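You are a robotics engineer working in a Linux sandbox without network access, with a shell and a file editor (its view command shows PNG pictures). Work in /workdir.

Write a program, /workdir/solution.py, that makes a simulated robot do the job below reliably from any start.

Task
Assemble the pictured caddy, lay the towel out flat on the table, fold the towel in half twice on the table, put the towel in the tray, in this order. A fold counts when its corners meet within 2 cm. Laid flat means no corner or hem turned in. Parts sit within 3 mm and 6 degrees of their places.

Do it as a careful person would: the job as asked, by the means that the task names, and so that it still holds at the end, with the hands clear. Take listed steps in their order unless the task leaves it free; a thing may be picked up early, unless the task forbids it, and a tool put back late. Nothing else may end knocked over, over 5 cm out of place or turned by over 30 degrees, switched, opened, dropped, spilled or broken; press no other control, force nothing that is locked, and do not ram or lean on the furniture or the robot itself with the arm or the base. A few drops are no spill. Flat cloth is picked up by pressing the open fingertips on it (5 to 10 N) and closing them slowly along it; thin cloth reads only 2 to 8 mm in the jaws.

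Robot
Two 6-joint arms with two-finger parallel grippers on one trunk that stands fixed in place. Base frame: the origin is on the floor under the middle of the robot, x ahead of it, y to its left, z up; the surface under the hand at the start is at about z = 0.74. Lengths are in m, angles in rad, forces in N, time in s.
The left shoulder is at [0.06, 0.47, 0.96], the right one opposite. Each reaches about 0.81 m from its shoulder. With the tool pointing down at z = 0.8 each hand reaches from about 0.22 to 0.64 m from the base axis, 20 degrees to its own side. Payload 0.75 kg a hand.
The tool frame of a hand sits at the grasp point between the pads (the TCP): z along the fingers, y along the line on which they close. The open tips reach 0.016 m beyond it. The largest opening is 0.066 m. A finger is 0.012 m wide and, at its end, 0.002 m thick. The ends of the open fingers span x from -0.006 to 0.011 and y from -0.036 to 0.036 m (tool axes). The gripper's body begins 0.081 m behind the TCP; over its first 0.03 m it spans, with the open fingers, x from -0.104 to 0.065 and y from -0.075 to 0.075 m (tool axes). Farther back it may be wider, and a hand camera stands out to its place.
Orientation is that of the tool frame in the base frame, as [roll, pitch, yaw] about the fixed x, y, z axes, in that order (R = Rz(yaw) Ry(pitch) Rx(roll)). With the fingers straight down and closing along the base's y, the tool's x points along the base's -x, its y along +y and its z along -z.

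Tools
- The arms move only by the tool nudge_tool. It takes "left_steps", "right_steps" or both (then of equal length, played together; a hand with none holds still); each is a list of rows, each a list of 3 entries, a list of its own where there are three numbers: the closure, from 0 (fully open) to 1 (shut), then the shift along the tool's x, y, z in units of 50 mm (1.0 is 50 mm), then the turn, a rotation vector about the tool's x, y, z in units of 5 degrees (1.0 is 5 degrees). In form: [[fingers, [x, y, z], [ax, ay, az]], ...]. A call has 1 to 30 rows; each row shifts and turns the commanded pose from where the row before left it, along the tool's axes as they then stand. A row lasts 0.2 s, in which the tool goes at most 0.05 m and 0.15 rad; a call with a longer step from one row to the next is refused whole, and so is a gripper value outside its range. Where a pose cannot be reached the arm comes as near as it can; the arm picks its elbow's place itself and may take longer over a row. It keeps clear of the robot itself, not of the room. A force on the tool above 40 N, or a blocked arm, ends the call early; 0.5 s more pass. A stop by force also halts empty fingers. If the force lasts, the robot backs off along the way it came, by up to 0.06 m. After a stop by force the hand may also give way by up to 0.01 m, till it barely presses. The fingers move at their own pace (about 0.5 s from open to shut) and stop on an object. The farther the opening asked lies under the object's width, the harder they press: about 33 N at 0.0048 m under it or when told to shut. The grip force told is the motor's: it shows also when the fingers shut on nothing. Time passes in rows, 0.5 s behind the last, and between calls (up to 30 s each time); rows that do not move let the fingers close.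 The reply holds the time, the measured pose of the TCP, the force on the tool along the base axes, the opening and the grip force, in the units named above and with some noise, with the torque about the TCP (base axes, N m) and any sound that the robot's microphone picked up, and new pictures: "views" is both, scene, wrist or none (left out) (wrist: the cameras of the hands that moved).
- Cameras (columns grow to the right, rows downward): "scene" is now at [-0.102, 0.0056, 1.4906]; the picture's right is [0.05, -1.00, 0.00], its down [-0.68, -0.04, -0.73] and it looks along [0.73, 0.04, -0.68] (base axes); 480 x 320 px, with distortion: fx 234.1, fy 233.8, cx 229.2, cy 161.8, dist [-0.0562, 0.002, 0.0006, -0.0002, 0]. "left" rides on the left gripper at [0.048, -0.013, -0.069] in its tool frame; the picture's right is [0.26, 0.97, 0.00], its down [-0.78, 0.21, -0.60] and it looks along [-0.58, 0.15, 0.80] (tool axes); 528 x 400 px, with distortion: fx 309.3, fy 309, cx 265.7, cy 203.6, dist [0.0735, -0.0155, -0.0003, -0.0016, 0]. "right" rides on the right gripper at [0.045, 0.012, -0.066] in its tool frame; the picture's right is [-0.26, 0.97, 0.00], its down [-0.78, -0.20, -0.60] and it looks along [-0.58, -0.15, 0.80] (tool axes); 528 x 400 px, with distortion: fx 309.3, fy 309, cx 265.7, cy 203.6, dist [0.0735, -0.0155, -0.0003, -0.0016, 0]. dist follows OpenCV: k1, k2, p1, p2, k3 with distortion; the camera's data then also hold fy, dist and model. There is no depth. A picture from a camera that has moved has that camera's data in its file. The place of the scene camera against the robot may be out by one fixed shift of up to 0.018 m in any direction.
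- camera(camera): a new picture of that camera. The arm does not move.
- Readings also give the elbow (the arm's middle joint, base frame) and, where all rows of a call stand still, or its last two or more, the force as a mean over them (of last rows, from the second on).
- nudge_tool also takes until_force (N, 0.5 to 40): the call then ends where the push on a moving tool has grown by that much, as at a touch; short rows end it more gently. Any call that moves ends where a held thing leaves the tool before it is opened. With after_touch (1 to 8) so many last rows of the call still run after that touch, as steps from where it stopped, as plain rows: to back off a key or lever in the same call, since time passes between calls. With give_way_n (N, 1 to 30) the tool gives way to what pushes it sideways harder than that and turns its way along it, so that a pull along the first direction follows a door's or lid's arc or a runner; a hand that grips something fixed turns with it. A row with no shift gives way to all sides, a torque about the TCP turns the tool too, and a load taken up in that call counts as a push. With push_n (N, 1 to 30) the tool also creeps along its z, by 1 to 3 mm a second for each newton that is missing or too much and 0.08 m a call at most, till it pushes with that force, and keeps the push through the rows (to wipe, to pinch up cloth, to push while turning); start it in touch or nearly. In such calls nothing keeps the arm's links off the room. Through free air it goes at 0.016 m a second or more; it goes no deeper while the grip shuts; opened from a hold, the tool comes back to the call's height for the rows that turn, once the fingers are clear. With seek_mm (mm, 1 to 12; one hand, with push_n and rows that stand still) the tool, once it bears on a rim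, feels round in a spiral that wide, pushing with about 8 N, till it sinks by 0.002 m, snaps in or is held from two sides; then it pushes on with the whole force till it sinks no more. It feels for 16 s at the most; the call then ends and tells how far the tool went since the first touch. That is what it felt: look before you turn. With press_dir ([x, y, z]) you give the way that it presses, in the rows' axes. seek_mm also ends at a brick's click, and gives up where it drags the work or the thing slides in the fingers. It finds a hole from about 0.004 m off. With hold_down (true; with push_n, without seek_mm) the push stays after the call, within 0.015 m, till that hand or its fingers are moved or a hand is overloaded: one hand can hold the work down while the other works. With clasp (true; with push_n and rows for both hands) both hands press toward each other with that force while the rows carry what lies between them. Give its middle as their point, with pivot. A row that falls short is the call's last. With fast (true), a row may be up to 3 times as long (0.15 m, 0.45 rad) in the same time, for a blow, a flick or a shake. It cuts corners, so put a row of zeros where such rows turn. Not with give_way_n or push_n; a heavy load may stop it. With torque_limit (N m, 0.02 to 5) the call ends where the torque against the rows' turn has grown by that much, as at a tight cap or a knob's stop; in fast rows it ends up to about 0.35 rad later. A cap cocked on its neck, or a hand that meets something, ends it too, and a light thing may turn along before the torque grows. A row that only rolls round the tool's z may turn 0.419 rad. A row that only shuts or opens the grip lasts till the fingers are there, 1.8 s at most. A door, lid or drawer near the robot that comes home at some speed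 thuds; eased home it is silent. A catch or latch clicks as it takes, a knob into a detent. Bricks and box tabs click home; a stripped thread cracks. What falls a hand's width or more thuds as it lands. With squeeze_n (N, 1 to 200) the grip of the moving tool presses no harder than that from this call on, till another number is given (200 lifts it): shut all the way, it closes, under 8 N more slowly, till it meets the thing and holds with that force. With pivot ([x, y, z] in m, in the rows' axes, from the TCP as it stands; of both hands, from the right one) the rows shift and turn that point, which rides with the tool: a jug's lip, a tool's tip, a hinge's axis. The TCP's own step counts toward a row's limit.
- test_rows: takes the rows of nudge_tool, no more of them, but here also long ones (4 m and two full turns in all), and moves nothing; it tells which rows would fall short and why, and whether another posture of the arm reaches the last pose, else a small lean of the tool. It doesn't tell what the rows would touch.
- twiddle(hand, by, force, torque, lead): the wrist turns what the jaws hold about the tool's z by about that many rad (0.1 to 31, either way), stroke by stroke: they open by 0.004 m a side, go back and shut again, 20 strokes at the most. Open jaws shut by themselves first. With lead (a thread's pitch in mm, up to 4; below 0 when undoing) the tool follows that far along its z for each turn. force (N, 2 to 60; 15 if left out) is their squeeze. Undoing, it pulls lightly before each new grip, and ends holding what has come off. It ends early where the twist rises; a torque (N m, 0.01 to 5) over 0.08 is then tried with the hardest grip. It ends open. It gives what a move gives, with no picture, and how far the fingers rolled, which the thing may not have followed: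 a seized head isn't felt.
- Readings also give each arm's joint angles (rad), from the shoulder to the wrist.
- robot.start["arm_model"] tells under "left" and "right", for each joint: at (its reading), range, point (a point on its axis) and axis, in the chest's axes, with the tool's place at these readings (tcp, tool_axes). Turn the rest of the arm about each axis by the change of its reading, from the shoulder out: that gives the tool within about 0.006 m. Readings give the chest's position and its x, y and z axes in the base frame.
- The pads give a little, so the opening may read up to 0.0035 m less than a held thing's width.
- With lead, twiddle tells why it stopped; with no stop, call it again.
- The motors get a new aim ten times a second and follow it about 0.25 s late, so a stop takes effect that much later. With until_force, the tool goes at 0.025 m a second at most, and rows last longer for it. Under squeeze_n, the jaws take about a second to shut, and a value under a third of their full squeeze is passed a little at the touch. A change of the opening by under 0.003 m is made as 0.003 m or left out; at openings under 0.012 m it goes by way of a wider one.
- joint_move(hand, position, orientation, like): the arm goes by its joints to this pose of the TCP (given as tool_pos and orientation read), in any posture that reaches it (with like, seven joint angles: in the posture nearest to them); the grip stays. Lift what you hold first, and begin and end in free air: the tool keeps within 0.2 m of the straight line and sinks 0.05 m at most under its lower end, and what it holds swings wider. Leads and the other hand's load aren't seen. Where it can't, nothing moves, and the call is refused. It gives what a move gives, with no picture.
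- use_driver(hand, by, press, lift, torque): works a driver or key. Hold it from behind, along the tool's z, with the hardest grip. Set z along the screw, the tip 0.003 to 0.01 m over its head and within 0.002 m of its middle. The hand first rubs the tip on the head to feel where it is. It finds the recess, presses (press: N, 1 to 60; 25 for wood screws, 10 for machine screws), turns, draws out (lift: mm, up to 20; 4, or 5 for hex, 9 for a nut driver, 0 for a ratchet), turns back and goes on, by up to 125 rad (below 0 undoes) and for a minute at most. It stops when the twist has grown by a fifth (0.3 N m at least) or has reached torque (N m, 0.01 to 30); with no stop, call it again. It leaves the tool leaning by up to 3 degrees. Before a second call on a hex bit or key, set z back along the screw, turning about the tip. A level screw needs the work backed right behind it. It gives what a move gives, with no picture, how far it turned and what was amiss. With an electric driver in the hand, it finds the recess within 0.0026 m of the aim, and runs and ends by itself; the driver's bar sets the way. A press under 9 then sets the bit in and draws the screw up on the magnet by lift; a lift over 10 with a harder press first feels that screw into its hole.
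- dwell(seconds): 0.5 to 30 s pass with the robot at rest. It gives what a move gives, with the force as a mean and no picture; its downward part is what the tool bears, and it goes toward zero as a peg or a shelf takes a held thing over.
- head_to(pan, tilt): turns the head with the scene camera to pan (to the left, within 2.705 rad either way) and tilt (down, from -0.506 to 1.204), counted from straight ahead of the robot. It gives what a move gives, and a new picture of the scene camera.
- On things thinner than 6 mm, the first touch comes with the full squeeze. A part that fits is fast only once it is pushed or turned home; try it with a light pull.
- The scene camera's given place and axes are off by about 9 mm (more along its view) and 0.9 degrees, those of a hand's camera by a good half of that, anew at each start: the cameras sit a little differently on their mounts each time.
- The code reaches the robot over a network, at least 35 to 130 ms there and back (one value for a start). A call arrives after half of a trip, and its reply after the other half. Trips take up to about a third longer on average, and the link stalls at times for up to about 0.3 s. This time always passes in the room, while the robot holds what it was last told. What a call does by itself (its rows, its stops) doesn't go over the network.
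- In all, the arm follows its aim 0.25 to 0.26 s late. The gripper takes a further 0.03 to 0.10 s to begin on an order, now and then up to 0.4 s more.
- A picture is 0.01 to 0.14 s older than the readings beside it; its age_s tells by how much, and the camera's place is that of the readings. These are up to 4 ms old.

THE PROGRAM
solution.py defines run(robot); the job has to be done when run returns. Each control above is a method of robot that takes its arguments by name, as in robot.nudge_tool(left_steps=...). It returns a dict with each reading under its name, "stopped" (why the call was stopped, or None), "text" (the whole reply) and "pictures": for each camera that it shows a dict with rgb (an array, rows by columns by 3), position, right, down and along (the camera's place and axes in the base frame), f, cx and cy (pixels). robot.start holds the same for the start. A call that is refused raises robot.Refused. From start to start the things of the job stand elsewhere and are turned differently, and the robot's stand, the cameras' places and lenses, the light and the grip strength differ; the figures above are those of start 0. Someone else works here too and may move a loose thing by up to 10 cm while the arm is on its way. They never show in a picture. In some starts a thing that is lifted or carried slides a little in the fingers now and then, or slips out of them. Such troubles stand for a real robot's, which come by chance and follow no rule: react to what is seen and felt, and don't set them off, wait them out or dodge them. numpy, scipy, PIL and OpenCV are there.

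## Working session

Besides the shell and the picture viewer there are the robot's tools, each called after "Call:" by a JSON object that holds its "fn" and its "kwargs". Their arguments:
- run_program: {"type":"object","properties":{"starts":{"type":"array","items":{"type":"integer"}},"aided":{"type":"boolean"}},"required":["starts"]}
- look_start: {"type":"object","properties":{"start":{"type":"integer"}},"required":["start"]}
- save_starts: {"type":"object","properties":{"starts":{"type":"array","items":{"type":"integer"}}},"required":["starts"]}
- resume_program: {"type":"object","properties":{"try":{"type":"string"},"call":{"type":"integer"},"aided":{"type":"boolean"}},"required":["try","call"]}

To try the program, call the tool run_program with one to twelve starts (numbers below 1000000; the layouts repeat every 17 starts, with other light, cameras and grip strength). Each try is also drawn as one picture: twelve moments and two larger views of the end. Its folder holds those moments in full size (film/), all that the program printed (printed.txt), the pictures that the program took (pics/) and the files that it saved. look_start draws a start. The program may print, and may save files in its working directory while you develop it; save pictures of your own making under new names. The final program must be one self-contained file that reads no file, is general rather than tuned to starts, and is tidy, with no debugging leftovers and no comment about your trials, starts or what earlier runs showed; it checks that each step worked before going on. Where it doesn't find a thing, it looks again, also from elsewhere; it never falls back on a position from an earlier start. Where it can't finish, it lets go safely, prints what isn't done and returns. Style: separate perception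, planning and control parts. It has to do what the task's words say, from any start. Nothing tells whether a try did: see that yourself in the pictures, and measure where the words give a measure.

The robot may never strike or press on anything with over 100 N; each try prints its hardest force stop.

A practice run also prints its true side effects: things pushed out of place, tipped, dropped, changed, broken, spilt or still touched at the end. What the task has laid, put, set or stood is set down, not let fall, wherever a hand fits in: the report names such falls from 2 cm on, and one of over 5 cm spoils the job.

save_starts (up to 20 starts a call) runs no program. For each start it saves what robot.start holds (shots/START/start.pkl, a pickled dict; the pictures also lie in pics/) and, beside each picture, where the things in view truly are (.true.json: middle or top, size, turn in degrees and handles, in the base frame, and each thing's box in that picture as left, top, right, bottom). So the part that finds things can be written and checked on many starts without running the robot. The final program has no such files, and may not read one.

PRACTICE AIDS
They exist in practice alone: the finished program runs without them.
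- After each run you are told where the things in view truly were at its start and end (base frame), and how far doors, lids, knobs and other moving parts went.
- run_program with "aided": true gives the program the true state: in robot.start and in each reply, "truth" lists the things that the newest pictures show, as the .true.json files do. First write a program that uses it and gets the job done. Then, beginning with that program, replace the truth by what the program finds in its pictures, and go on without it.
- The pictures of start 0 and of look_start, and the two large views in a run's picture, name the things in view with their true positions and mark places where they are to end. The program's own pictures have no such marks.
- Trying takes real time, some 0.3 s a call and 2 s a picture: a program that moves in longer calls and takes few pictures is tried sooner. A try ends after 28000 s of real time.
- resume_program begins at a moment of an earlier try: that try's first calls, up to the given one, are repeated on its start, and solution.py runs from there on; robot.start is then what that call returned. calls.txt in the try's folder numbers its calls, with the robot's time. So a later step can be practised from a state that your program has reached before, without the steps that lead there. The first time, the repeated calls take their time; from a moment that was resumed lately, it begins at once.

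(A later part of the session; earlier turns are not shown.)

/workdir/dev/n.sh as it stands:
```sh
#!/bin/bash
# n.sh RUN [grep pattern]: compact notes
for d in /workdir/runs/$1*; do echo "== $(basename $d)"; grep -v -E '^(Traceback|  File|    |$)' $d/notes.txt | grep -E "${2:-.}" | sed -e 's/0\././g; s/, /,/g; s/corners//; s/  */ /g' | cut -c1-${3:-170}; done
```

Call:
{"fn": "run_program", "kwargs": {"starts": [0,2,3,7,9,11,10,15], "aided": true}}

```text
start 0: the program ran to its end; ended at 511 s after 160 calls; force stops 0; side effects: none; picture: runs/037_start0/film.png
truly, at the start (base frame, m): sink caddy middle [0.32, -0.445, 0.751], turned -92.0 degrees; soap grid middle [0.445, -0.431, 0.758], turned -84.0 degrees; brush cup middle [0.457, -0.567, 0.773], turned 96.0 degrees; olive soap middle [0.575, -0.41, 0.76], turned -93.0 degrees; pot brush middle [0.642, -0.639, 0.756], turned 52.0 degrees; towel middle [0.507, 0.237, 0.761], its own corners [[0.552, 0.225, 0.741], [0.433, 0.115, 0.752], [0.53, 0.194, 0.797], [0.53, 0.418, 0.741]], 25% lying open; table top [0.645, -0.41, 0.74], turned 90.0 degrees; towel tray top [0.474, -0.194, 0.744], turned -96.0 degrees; tray middle [0.474, -0.194, 0.754], turned -96.0 degrees; yellow soap board middle [0.496, -0.469, 0.744], turned -84.0 degrees
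truly, at the end (base frame, m): sink caddy middle [0.321, -0.444, 0.751], turned -92.0 degrees; soap grid middle [0.323, -0.409, 0.764], turned 88.0 degrees; brush cup middle [0.32, -0.492, 0.779], turned 116.0 degrees; olive soap middle [0.321, -0.41, 0.786], turned -92.0 degrees; pot brush middle [0.317, -0.492, 0.8], turned -171.0 degrees; towel middle [0.507, 0.237, 0.761], its own corners [[0.552, 0.225, 0.741], [0.433, 0.115, 0.752], [0.53, 0.194, 0.797], [0.53, 0.418, 0.741]], 25% lying open; table top [0.645, -0.41, 0.74], turned 90.0 degrees; towel tray top [0.474, -0.194, 0.744], turned -96.0 degrees

start 2: the program ran to its end; ended at 456 s after 142 calls; force stops 0; side effects: none; picture: runs/037_start2/film.png
truly, at the start (base frame, m): sink caddy middle [0.326, -0.555, 0.751], turned 109.0 degrees; soap grid middle [0.405, -0.396, 0.754], turned 16.0 degrees; brush cup middle [0.578, -0.541, 0.773], turned -121.0 degrees; olive soap middle [0.581, -0.392, 0.76], turned -74.0 degrees; pot brush middle [0.642, -0.472, 0.776], turned -90.0 degrees; towel middle [0.513, 0.254, 0.763], its own corners [[0.561, 0.186, 0.749], [0.472, 0.136, 0.742], [0.566, 0.244, 0.769], [0.57, 0.442, 0.741]], 24% lying open; table top [0.645, -0.41, 0.74], turned 90.0 degrees; towel tray top [0.425, -0.187, 0.744], turned -89.0 degrees; tray middle [0.425, -0.187, 0.754], turned -89.0 degrees; yellow soap board middle [0.505, -0.465, 0.744], turned -90.0 degrees
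truly, at the end (base frame, m): sink caddy middle [0.327, -0.555, 0.751], turned 109.0 degrees; soap grid middle [0.339, -0.588, 0.764], turned -71.0 degrees; brush cup middle [0.311, -0.509, 0.779], turned -121.0 degrees; olive soap middle [0.338, -0.588, 0.786], turned -71.0 degrees; pot brush middle [0.311, -0.512, 0.8], turned 68.0 degrees; towel middle [0.513, 0.254, 0.763], its own corners [[0.561, 0.186, 0.749], [0.472, 0.136, 0.742], [0.566, 0.244, 0.769], [0.57, 0.442, 0.741]], 24% lying open; table top [0.645, -0.41, 0.74], turned 90.0 degrees; towel tray top [0.425, -0.187, 0.744], turned -89.0 degrees

start 3: the program ran to its end; ended at 506 s after 163 calls; force stops 0; side effects: none; picture: runs/037_start3/film.png
truly, at the start (base frame, m): sink caddy middle [0.319, -0.424, 0.751], turned -62.0 degrees; soap grid middle [0.44, -0.306, 0.758], turned 89.0 degrees; brush cup middle [0.454, -0.474, 0.77], turned -71.0 degrees; olive soap middle [0.566, -0.333, 0.76], turned -179.0 degrees; pot brush middle [0.552, -0.405, 0.79], turned 113.0 degrees; towel middle [0.513, 0.357, 0.765], its own corners [[0.578, 0.318, 0.742], [0.455, 0.25, 0.769], [0.497, 0.309, 0.809], [0.583, 0.545, 0.741]], 24% lying open; table top [0.645, -0.31, 0.74], turned 90.0 degrees; towel tray top [0.469, -0.088, 0.744], turned -106.0 degrees; tray middle [0.469, -0.088, 0.754], turned -106.0 degrees; yellow soap board middle [0.505, -0.365, 0.744], turned -90.0 degrees
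truly, at the end (base frame, m): sink caddy middle [0.321, -0.424, 0.751], turned -62.0 degrees; soap grid middle [0.307, -0.394, 0.764], turned -62.0 degrees; brush cup middle [0.344, -0.467, 0.779], turned 11.0 degrees; olive soap middle [0.308, -0.395, 0.786], turned 118.0 degrees; pot brush middle [0.342, -0.466, 0.8], turned 107.0 degrees; towel middle [0.513, 0.357, 0.765], its own corners [[0.578, 0.318, 0.742], [0.455, 0.25, 0.769], [0.497, 0.309, 0.809], [0.583, 0.545, 0.741]], 24% lying open; table top [0.645, -0.31, 0.74], turned 90.0 degrees; towel tray top [0.469, -0.088, 0.744], turned -106.0 degrees

start 7: the program ran to its end; ended at 361 s after 116 calls; force stops 0; side effects: none; picture: runs/037_start7/film.png
truly, at the start (base frame, m): sink caddy middle [0.379, -0.559, 0.751], turned -87.0 degrees; soap grid middle [0.501, -0.402, 0.758], turned -77.0 degrees; brush cup middle [0.481, -0.574, 0.77], turned -91.0 degrees; olive soap middle [0.652, -0.455, 0.759], turned -107.0 degrees; pot brush middle [0.503, -0.492, 0.79], turned -51.0 degrees; towel middle [0.525, 0.265, 0.759], its own corners [[0.573, 0.225, 0.742], [0.458, 0.17, 0.741], [0.546, 0.24, 0.786], [0.646, 0.442, 0.741]], 28% lying open; table top [0.695, -0.41, 0.74], turned 90.0 degrees; towel tray top [0.518, -0.202, 0.744], turned -93.0 degrees; yellow soap board middle [0.555, -0.465, 0.744], turned -90.0 degrees; tray middle [0.518, -0.202, 0.754], turned -93.0 degrees
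truly, at the end (base frame, m): sink caddy middle [0.38, -0.559, 0.751], turned -87.0 degrees; soap grid middle [0.38, -0.526, 0.764], turned -87.0 degrees; brush cup middle [0.382, -0.606, 0.779], turned -35.0 degrees; olive soap middle [0.38, -0.526, 0.786], turned 93.0 degrees; pot brush middle [0.382, -0.607, 0.8], turned -77.0 degrees; towel middle [0.525, 0.265, 0.759], its own corners [[0.573, 0.225, 0.742], [0.458, 0.17, 0.741], [0.546, 0.24, 0.786], [0.646, 0.442, 0.741]], 28% lying open; table top [0.695, -0.41, 0.74], turned 90.0 degrees; towel tray top [0.518, -0.202, 0.744], turned -93.0 degrees

start 9: the program ran to its end; ended at 529 s after 169 calls; force stops 0; side effects: none; picture: runs/037_start9/film.png
truly, at the start (base frame, m): sink caddy middle [0.329, -0.448, 0.751], turned -96.0 degrees; soap grid middle [0.435, -0.399, 0.758], turned -9.0 degrees; brush cup middle [0.477, -0.501, 0.773], turned -177.0 degrees; olive soap middle [0.591, -0.353, 0.76], turned 151.0 degrees; pot brush middle [0.684, -0.427, 0.756], turned 66.0 degrees; towel middle [0.465, 0.296, 0.76], its own corners [[0.483, 0.225, 0.741], [0.348, 0.272, 0.744], [0.39, 0.323, 0.762], [0.62, 0.426, 0.741]], 27% lying open; table top [0.645, -0.36, 0.74], turned 90.0 degrees; towel tray top [0.454, -0.139, 0.744], turned -78.0 degrees; tray middle [0.454, -0.139, 0.754], turned -78.0 degrees; yellow soap board middle [0.504, -0.422, 0.744], turned -95.0 degrees
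truly, at the end (base frame, m): sink caddy middle [0.33, -0.448, 0.751], turned -96.0 degrees; soap grid middle [0.333, -0.413, 0.764], turned 84.0 degrees; brush cup middle [0.325, -0.495, 0.779], turned -179.0 degrees; olive soap middle [0.332, -0.413, 0.786], turned -96.0 degrees; pot brush middle [0.323, -0.495, 0.8], turned 12.0 degrees; towel middle [0.465, 0.296, 0.76], its own corners [[0.483, 0.225, 0.741], [0.348, 0.272, 0.744], [0.39, 0.323, 0.762], [0.62, 0.426, 0.741]], 27% lying open; table top [0.645, -0.36, 0.74], turned 90.0 degrees; towel tray top [0.454, -0.139, 0.744], turned -78.0 degrees

start 11: the program ran to its end; ended at 508 s after 162 calls; force stops 0; side effects: none; picture: runs/037_start11/film.png
truly, at the start (base frame, m): sink caddy middle [0.33, -0.482, 0.751], turned -113.0 degrees; soap grid middle [0.493, -0.434, 0.758], turned 21.0 degrees; brush cup middle [0.445, -0.548, 0.773], turned 9.0 degrees; olive soap middle [0.601, -0.382, 0.759], turned -8.0 degrees; pot brush middle [0.686, -0.56, 0.756], turned -93.0 degrees; towel middle [0.452, 0.231, 0.76], its own corners [[0.522, 0.176, 0.754], [0.42, 0.11, 0.744], [0.375, 0.26, 0.76], [0.525, 0.378, 0.741]], 25% lying open; table top [0.645, -0.41, 0.74], turned 90.0 degrees; towel tray top [0.458, -0.19, 0.744], turned -88.0 degrees; tray middle [0.458, -0.19, 0.754], turned -88.0 degrees; yellow soap board middle [0.505, -0.465, 0.744], turned -90.0 degrees
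truly, at the end (base frame, m): sink caddy middle [0.331, -0.481, 0.751], turned -112.0 degrees; soap grid middle [0.344, -0.449, 0.764], turned 68.0 degrees; brush cup middle [0.312, -0.525, 0.779], turned 17.0 degrees; olive soap middle [0.343, -0.448, 0.786], turned 68.0 degrees; pot brush middle [0.312, -0.524, 0.8], turned 40.0 degrees; towel middle [0.452, 0.231, 0.76], its own corners [[0.522, 0.176, 0.754], [0.42, 0.11, 0.744], [0.375, 0.26, 0.76], [0.525, 0.378, 0.741]], 25% lying open; table top [0.645, -0.41, 0.74], turned 90.0 degrees; towel tray top [0.458, -0.19, 0.744], turned -88.0 degrees

start 10: the program ran to its end; ended at 801 s after 250 calls; force stops 0; side effects: none; picture: runs/037_start10/film.png
truly, at the start (base frame, m): sink caddy middle [0.361, -0.5, 0.751], turned -94.0 degrees; soap grid middle [0.534, -0.374, 0.758], turned -95.0 degrees; brush cup middle [0.526, -0.475, 0.773], turned -95.0 degrees; olive soap middle [0.652, -0.403, 0.76], turned -71.0 degrees; pot brush middle [0.596, -0.495, 0.79], turned 159.0 degrees; towel middle [0.462, 0.334, 0.762], its own corners [[0.503, 0.273, 0.765], [0.393, 0.239, 0.741], [0.53, 0.329, 0.795], [0.546, 0.431, 0.744]], 23% lying open; table top [0.695, -0.36, 0.74], turned 90.0 degrees; towel tray top [0.532, -0.178, 0.744], turned -91.0 degrees; tray middle [0.532, -0.178, 0.754], turned -91.0 degrees; yellow soap board middle [0.577, -0.421, 0.744], turned -95.0 degrees
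truly, at the end (base frame, m): sink caddy middle [0.362, -0.499, 0.751], turned -94.0 degrees; soap grid middle [0.363, -0.464, 0.764], turned -94.0 degrees; brush cup middle [0.358, -0.546, 0.779], turned -117.0 degrees; olive soap middle [0.363, -0.466, 0.786], turned 86.0 degrees; pot brush middle [0.506, -0.559, 0.757], turned -19.0 degrees; towel middle [0.462, 0.334, 0.762], its own corners [[0.503, 0.273, 0.765], [0.393, 0.239, 0.741], [0.53, 0.329, 0.795], [0.546, 0.431, 0.744]], 23% lying open; table top [0.695, -0.36, 0.74], turned 90.0 degrees; towel tray top [0.532, -0.178, 0.744], turned -91.0 degrees; yellow soap board middle [0.577, -0.421, 0.744], turned -95.0 degrees; yellow t-shirt middle [0.524, -1.05, 0.762], its own corners (two of the hem, then the upper outer ends) [[0.574, -1.026, 0.743], [0.52, -1.055, 0.742], [0.491, -0.988, 0.741], [0.568, -1.165, 0.741]], the middle of its top edge [0.478, -1.085, 0.742], 22% lying open
EXC RuntimeError('time limit')

start 15: the program ran to its end; ended at 369 s after 125 calls; force stops 0; side effects: none; picture: runs/037_start15/film.png
truly, at the start (base frame, m): sink caddy middle [0.328, -0.628, 0.751], turned -84.0 degrees; soap grid middle [0.471, -0.533, 0.758], turned -93.0 degrees; brush cup middle [0.521, -0.626, 0.773], turned 86.0 degrees; olive soap middle [0.569, -0.514, 0.76], turned 24.0 degrees; pot brush middle [0.597, -0.631, 0.79], turned 121.0 degrees; towel middle [0.404, 0.172, 0.762], its own corners [[0.449, 0.093, 0.744], [0.325, 0.09, 0.741], [0.436, 0.14, 0.768], [0.531, 0.296, 0.741]], 24% lying open; table top [0.645, -0.51, 0.74], turned 90.0 degrees; towel tray top [0.503, -0.298, 0.744], turned -98.0 degrees; tray middle [0.503, -0.298, 0.754], turned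 -98.0 degrees; yellow soap board middle [0.516, -0.579, 0.744], turned -93.0 degrees
truly, at the end (base frame, m): sink caddy middle [0.329, -0.628, 0.751], turned -85.0 degrees; soap grid middle [0.326, -0.595, 0.764], turned -85.0 degrees; brush cup middle [0.334, -0.676, 0.779], turned 69.0 degrees; olive soap middle [0.326, -0.595, 0.786], turned -84.0 degrees; pot brush middle [0.334, -0.677, 0.8], turned 99.0 degrees; towel middle [0.404, 0.172, 0.762], its own corners [[0.449, 0.093, 0.744], [0.325, 0.09, 0.741], [0.436, 0.14, 0.768], [0.531, 0.296, 0.741]], 24% lying open; table top [0.645, -0.51, 0.74], turned 90.0 degrees; towel tray top [0.503, -0.298, 0.744], turned -98.0 degrees
```

```bash
cd /workdir; dev/n.sh 037 'cal|survey|SITS|RETRY|END|Fail|Error|stop|examine|wall' 190
```

```text
== 037_start0
cal [.9,.94,.5]
survey # 36 cadd c.20 [1,0,0] t0/0 y.3 cup c.19 [0,1,1] t3/0 soap c.27 [1,1,-2] t3/0 y.8 grid c.18 [0,1,0] t1/0 y-.2 brus c.13 [1,0,3] t100/96
SITS # 53 t 165 soap grid [-.5,.5,.1] a.2 TRUE [-.3,-.2] foot 14 tilt 0 yaw 0
SITS # 70 t 215 cup [-.1,.9,-.4] a1.4 TRUE [.3,.7] foot 14 tilt 0
SITS # 89 t 269 soap [-.9,.1,-.9] a.9 TRUE [-1.3,-.3] foot 34 tilt 0 yaw 0
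SITS # 92 t 284 soap [-1.8,1.1,.0] a.0 TRUE [-1.3,-.3] foot 34 tilt 0 yaw 0
SITS # 109 t 329 soap [.8,-.0,-.5] a1.8 TRUE [.7,-1.2] foot 34 tilt 0 yaw 0
SITS # 112 t 344 soap [.9,.9,.0] a.0 TRUE [.7,-1.2] foot 34 tilt 0 yaw 0
 examine # 115 brus c.16 [2,1,2] t99/96
 examine # 132 brus c.15 [0,1,1] t98/97
SITS # 153 t 484 brush [.0,-1.5,1.8] a1.4 TRUE [.4,-2.3] foot 18 tilt 0
SITS # 156 t 500 brush [-.2,-.8,-.0] a.0 TRUE [.4,-2.3] foot 18 tilt 0
END soap grid TRUE [-.3,.8] foot 14 tilt 0 yaw 0 cup TRUE [.3,.7] foot 14 tilt 0 soap TRUE [.7,-1.2] foot 34 tilt 0 yaw 0 brush TRUE [.4,-2.3] foot 18 tilt 0
wall 771 cpu 48
== 037_start10
cal [.92,.91,.4]
survey # 38 cadd c.18 [0,-2,0] t0/0 y-.7 cup c.10 [-24,8,-3] t99/0 soap c.28 [1,-1,-1] t1/0 y.6 grid c.03 [19,-112,12] t24/0 y-1.9 brus c.04 [-298,-253,-32] t98/0
 examine # 42 grid c.05 [-12,-38,7] t3/0 y-89.7
RETRY # 42 the soap grid or the caddy was not found <- assemble move
survey # 52 cadd c.20 [0,-2,0] t0/0 y-.8 cup c.21 [1,-1,-1] t1/0 soap c.27 [1,-1,-2] t1/0 y-.4 grid c.19 [1,-1,-1] t1/0 y.4 brus c.21 [1,-2,0] t1/0
SITS # 70 t 222 soap grid [-1.4,1.0,-2.7] a.6 TRUE [-.5,1.5] foot 14 tilt 0 yaw 0
SITS # 86 t 271 cup [-.7,.0,-2.9] a.7 TRUE [-.5,-.7] foot 14 tilt 0
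RETRY # 92 the fingers do not get down to the soap <- assemble move pick_up
survey # 102 cadd c.18 [0,-3,0] t0/0 y-.5 soap c.26 [1,-1,-2] t0/0 y-.1 brus c.21 [1,-2,0] t1/0
SITS # 120 t 372 soap [-1.3,-.1,-2.8] a.6 TRUE [-.4,-.4] foot 34 tilt 0 yaw -1
SITS # 123 t 386 soap [-1.9,.8,-.0] a.0 TRUE [-.4,-.4] foot 34 tilt 0 yaw -1
SITS # 141 t 433 soap [.2,-.7,-2.7] a.3 TRUE [1.7,-1.3] foot 34 tilt 0 yaw 0
SITS # 144 t 447 soap [-.2,-.4,.0] a.0 TRUE [1.7,-1.3] foot 34 tilt 0 yaw 0
 stop # 152 stopped in row 7 (right hand): the held thing left the tool; the comma
RETRY # 152 a move ended early: stopped in row 7 (right hand): the held thing left the tool; the commanded pose is now the measured one <- assemble move insert go play
survey # 164 cadd c.15 [0,-3,0] t0/0 y-.2 brus c.15 [0,-2,1] t99/97
 examine # 168 brus c.17 [0,-1,1] t100/97
 examine # 183 brus c.20 [0,-2,0] t97/97
RETRY # 187 a place by the caddy is out of reach <- assemble move insert go
survey # 200 cadd c.16 [0,-2,0] t0/0 y.2 brus c.18 [0,-3,1] t98/97
 examine # 204 brus c.18 [1,-2,1] t98/97
 examine # 219 brus c.19 [1,-2,1] t98/97
 examine # 235 brus c.18 [0,-2,1] t99/97
RuntimeError: time limit
wall 1210 cpu 136
== 037_start11
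cal [.91,.98,.91]
survey # 36 cadd c.21 [0,-2,0] t0/0 y.7 cup c.20 [1,-2,-1] t1/0 soap c.28 [1,0,1] t13/11 y.1 grid c.13 [0,-1,-1] t0/0 y-.1 brus c.12 [5,-3,2] t99/96
SITS # 52 t 156 soap grid [-.4,.7,-1.9] a.8 TRUE [.2,.1] foot 14 tilt 0 yaw 0
SITS # 70 t 206 cup [.2,.9,-1.0] a.6 TRUE [-.2,-.2] foot 14 tilt 0
SITS # 92 t 266 soap [-.3,-.9,-2.2] a.8 TRUE [-.4,-1.2] foot 34 tilt 0 yaw 0
SITS # 95 t 280 soap [-.4,-.5,.0] a.0 TRUE [-.4,-1.2] foot 34 tilt 0 yaw 0
 examine # 98 brus c.14 [2,-1,3] t100/96
RETRY # 103 the fingers do not get down to the brush <- assemble move pick_up
survey # 113 cadd c.16 [0,-1,0] t0/0 y-.0 brus c.12 [3,-1,2] t99/96
 examine # 117 brus c.15 [2,0,2] t99/96
 examine # 133 brus c.12 [1,-2,1] t96/96
SITS # 155 t 484 brush [.2,-.2,.8] a1.6 TRUE [-.7,-1.5] foot 18 tilt 0
SITS # 158 t 498 brush [-.7,.8,-.0] a.0 TRUE [-.7,-1.5] foot 18 tilt 0
END soap grid TRUE [.2,.1] foot 14 tilt 0 yaw 0 cup TRUE [.2,-1.1] foot 14 tilt 0 soap TRUE [-.4,-1.2] foot 34 tilt 0 yaw 0 brush TRUE [-.7,-1.5] foot 18 tilt 0
wall 756 cpu 63
== 037_start15
cal [.94,.93,.79]
survey # 39 cadd c.19 [0,-1,0] t0/0 y-.7 cup c.21 [0,-1,-2] t1/0 soap c.25 [0,0,-2] t0/0 y.8 grid c.19 [1,-1,-2] t1/0 y.1 brus c.20 [0,-1,0] t0/0
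SITS # 58 t 170 soap grid [-.1,1.0,-3.1] a.7 TRUE [1.7,.9] foot 14 tilt 0 yaw 0
SITS # 75 t 219 cup [.1,.6,-2.1] a.8 TRUE [.6,.8] foot 14 tilt 0
SITS # 95 t 275 soap [.2,.1,-2.3] a.8 TRUE [1.5,-1.1] foot 34 tilt 0 yaw 1
SITS # 98 t 289 soap [-.0,.9,.0] a.0 TRUE [1.5,-1.1] foot 34 tilt 0 yaw 1
SITS # 118 t 344 brush [.6,.5,-.2] a.8 TRUE [1.5,.7] foot 18 tilt 0
SITS # 121 t 360 brush [.1,.8,.0] a.0 TRUE [1.5,.7] foot 18 tilt 0
END soap grid TRUE [1.6,-.1] foot 14 tilt 0 yaw 0 cup TRUE [.6,.8] foot 14 tilt 0 soap TRUE [1.6,-.1] foot 34 tilt 0 yaw 1 brush TRUE [1.5,.7] foot 18 tilt 0
wall 474 cpu 31
== 037_start2
cal [.95,.91,.88]
survey # 38 cadd c.18 [1,-1,0] t0/0 y.5 cup c.19 [1,0,0] t2/0 soap c.24 [1,1,-2] t2/0 y.7 grid c.14 [-1,1,0] t4/9 y1.5 brus c.16 [2,1,0] t62/63
SITS # 55 t 172 soap grid [-.1,.3,-2.2] a.3 TRUE [-.4,-.6] foot 14 tilt 0 yaw 0
SITS # 74 t 224 cup [2.0,-1.0,-2.8] a.3 TRUE [1.0,.2] foot 14 tilt 0
SITS # 95 t 281 soap [.7,-.2,-3.6] a.4 TRUE [-.1,.3] foot 34 tilt 0 yaw 0
SITS # 98 t 295 soap [.6,-.3,-.0] a.0 TRUE [-.1,.3] foot 34 tilt 0 yaw 0
 examine # 101 brus c.18 [2,0,0] t62/63
 examine # 116 brus c.19 [1,-1,1] t98/97
SITS # 135 t 432 brush [.2,.3,-1.6] a1.4 TRUE [-1.8,1.1] foot 18 tilt 0
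SITS # 138 t 446 brush [-.3,.3,-.0] a.0 TRUE [-1.8,1.1] foot 18 tilt 0
END soap grid TRUE [-.4,-.6] foot 14 tilt 0 yaw 0 cup TRUE [1.0,.2] foot 14 tilt 0 soap TRUE [-.1,.3] foot 34 tilt 0 yaw 0 brush TRUE [-1.8,1.1] foot 18 tilt 0
wall 665 cpu 44
== 037_start3
cal [.92,.95,.9]
survey # 36 cadd c.21 [2,-2,0] t0/0 y.5 cup c.20 [2,-2,1] t14/14 soap c.23 [2,-1,-2] t0/0 y.1 grid c.18 [2,0,-1] t1/0 y.4 brus c.18 [2,-1,1] t1/0
SITS # 57 t 173 soap grid [-.3,-.5,-2.5] a1.3 TRUE [1.6,1.7] foot 14 tilt 0 yaw 0
SITS # 74 t 226 cup [.7,-.2,.9] a1.5 TRUE [1.1,.1] foot 14 tilt 0
RETRY # 79 the caddy is not where it was seen <- assemble move insert
survey # 92 cadd c.14 [3,-4,0] t0/0 y-.2 soap c.22 [2,-1,-2] t4/0 y.4 brus c.18 [2,-1,0] t1/0
SITS # 111 t 336 soap [.7,2.6,-.3] a2.5 TRUE [3.0,2.1] foot 34 tilt 0 yaw 0
SITS # 114 t 351 soap [.7,1.3,-.0] a.0 TRUE [3.0,2.1] foot 34 tilt 0 yaw 0
RETRY # 122 the caddy is not where it was seen <- assemble move insert
survey # 135 cadd c.16 [2,-3,0] t0/0 y-.1 brus c.19 [3,-2,1] t1/0
SITS # 156 t 482 brush [-1.4,-1.5,1.3] a.7 TRUE [-.8,-1.2] foot 18 tilt 0
SITS # 159 t 496 brush [-1.0,-1.1,.0] a.0 TRUE [-.8,-1.2] foot 18 tilt 0
END soap grid TRUE [1.6,1.7] foot 14 tilt 0 yaw 0 cup TRUE [1.1,.1] foot 14 tilt 0 soap TRUE [3.0,2.1] foot 34 tilt 0 yaw 0 brush TRUE [-.8,-1.2] foot 18 tilt 0
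wall 780 cpu 65
== 037_start7
cal [.97,.86,.87]
survey # 37 cadd c.22 [1,-2,0] t0/0 y-.7 cup c.20 [1,-3,1] t14/14 soap c.25 [1,-1,1] t17/13 y-.2 grid c.18 [2,-1,-2] t0/0 y-.4 brus c.23 [2,-2,0] t1/0
SITS # 53 t 164 soap grid [.5,.7,-2.4] a1.2 TRUE [1.7,1.2] foot 14 tilt 0 yaw 0
SITS # 68 t 213 cup [.0,1.3,-.8] a.9 TRUE [-.6,.5] foot 14 tilt 0
SITS # 88 t 267 soap [.7,1.4,-1.4] a.6 TRUE [1.7,1.7] foot 34 tilt 0 yaw 0
SITS # 91 t 282 soap [.4,1.0,-.0] a.0 TRUE [1.7,1.7] foot 34 tilt 0 yaw 0
SITS # 109 t 337 brush [.3,.3,.0] a.8 TRUE [.3,-.5] foot 18 tilt 0
SITS # 112 t 352 brush [.7,1.2,-.0] a.0 TRUE [.3,-.5] foot 18 tilt 0
END soap grid TRUE [1.7,1.7] foot 14 tilt 0 yaw 0 cup TRUE [-.7,-.5] foot 14 tilt 0 soap TRUE [1.7,1.7] foot 34 tilt 0 yaw 0 brush TRUE [.3,-.5] foot 18 tilt 0
wall 502 cpu 30
== 037_start9
cal [.93,.98,.81]
survey # 37 cadd c.22 [0,-2,0] t0/0 y-.3 cup c.22 [1,-1,0] t1/0 soap c.29 [2,-1,-2] t3/0 y1.0 grid c.16 [0,-2,-1] t0/0 y-.2 brus c.14 [4,-1,3] t100/96
SITS # 54 t 161 soap grid [-.9,.3,-1.3] a.6 TRUE [-.5,.3] foot 14 tilt 0 yaw 0
SITS # 74 t 216 cup [-.3,1.3,-.4] a.4 TRUE [-.5,.9] foot 14 tilt 0
SITS # 94 t 270 soap [-1.0,-.5,-.6] a1.2 TRUE [-.4,-.7] foot 34 tilt 0 yaw 0
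SITS # 97 t 284 soap [-.8,.3,.0] a.0 TRUE [-.4,-.7] foot 34 tilt 0 yaw 0
 examine # 101 brus c.14 [2,-1,2] t98/96
 examine # 118 brus c.13 [1,-1,2] t98/97
SITS # 138 t 430 brush [-.1,1.4,2.5] a.5 TRUE [-.5,.9] foot 18 tilt 0
SITS # 141 t 445 brush [-.9,2.9,.0] a.0 TRUE [-.5,.9] foot 18 tilt 0
SITS # 162 t 505 brush [.2,-1.2,1.9] a1.4 TRUE [-.2,-2.0] foot 18 tilt 0
SITS # 165 t 520 brush [-.2,-.7,.0] a.0 TRUE [-.2,-2.0] foot 18 tilt 0
END soap grid TRUE [-.4,-.7] foot 14 tilt 0 yaw 0 cup TRUE [-.4,-.1] foot 14 tilt 0 soap TRUE [-.3,-1.7] foot 34 tilt 0 yaw 0 brush TRUE [-.2,-2.0] foot 18 tilt 0
wall 824 cpu 50
```

```bash
cd /workdir; wc -l src/*
```

```text
    26 src/00_head.py
   170 src/10_geometry.py
   418 src/20_fit.py
   144 src/22_things.py
   134 src/23_parts.py
   194 src/24_cloth.py
   154 src/30_planning.py
    22 src/32_lane.py
   148 src/34_grasps.py
   252 src/40_control.py
    92 src/42_cloth.py
    65 src/50_task.py
   261 src/52_caddy.py
   362 src/54_towel.py
  2442 total
```

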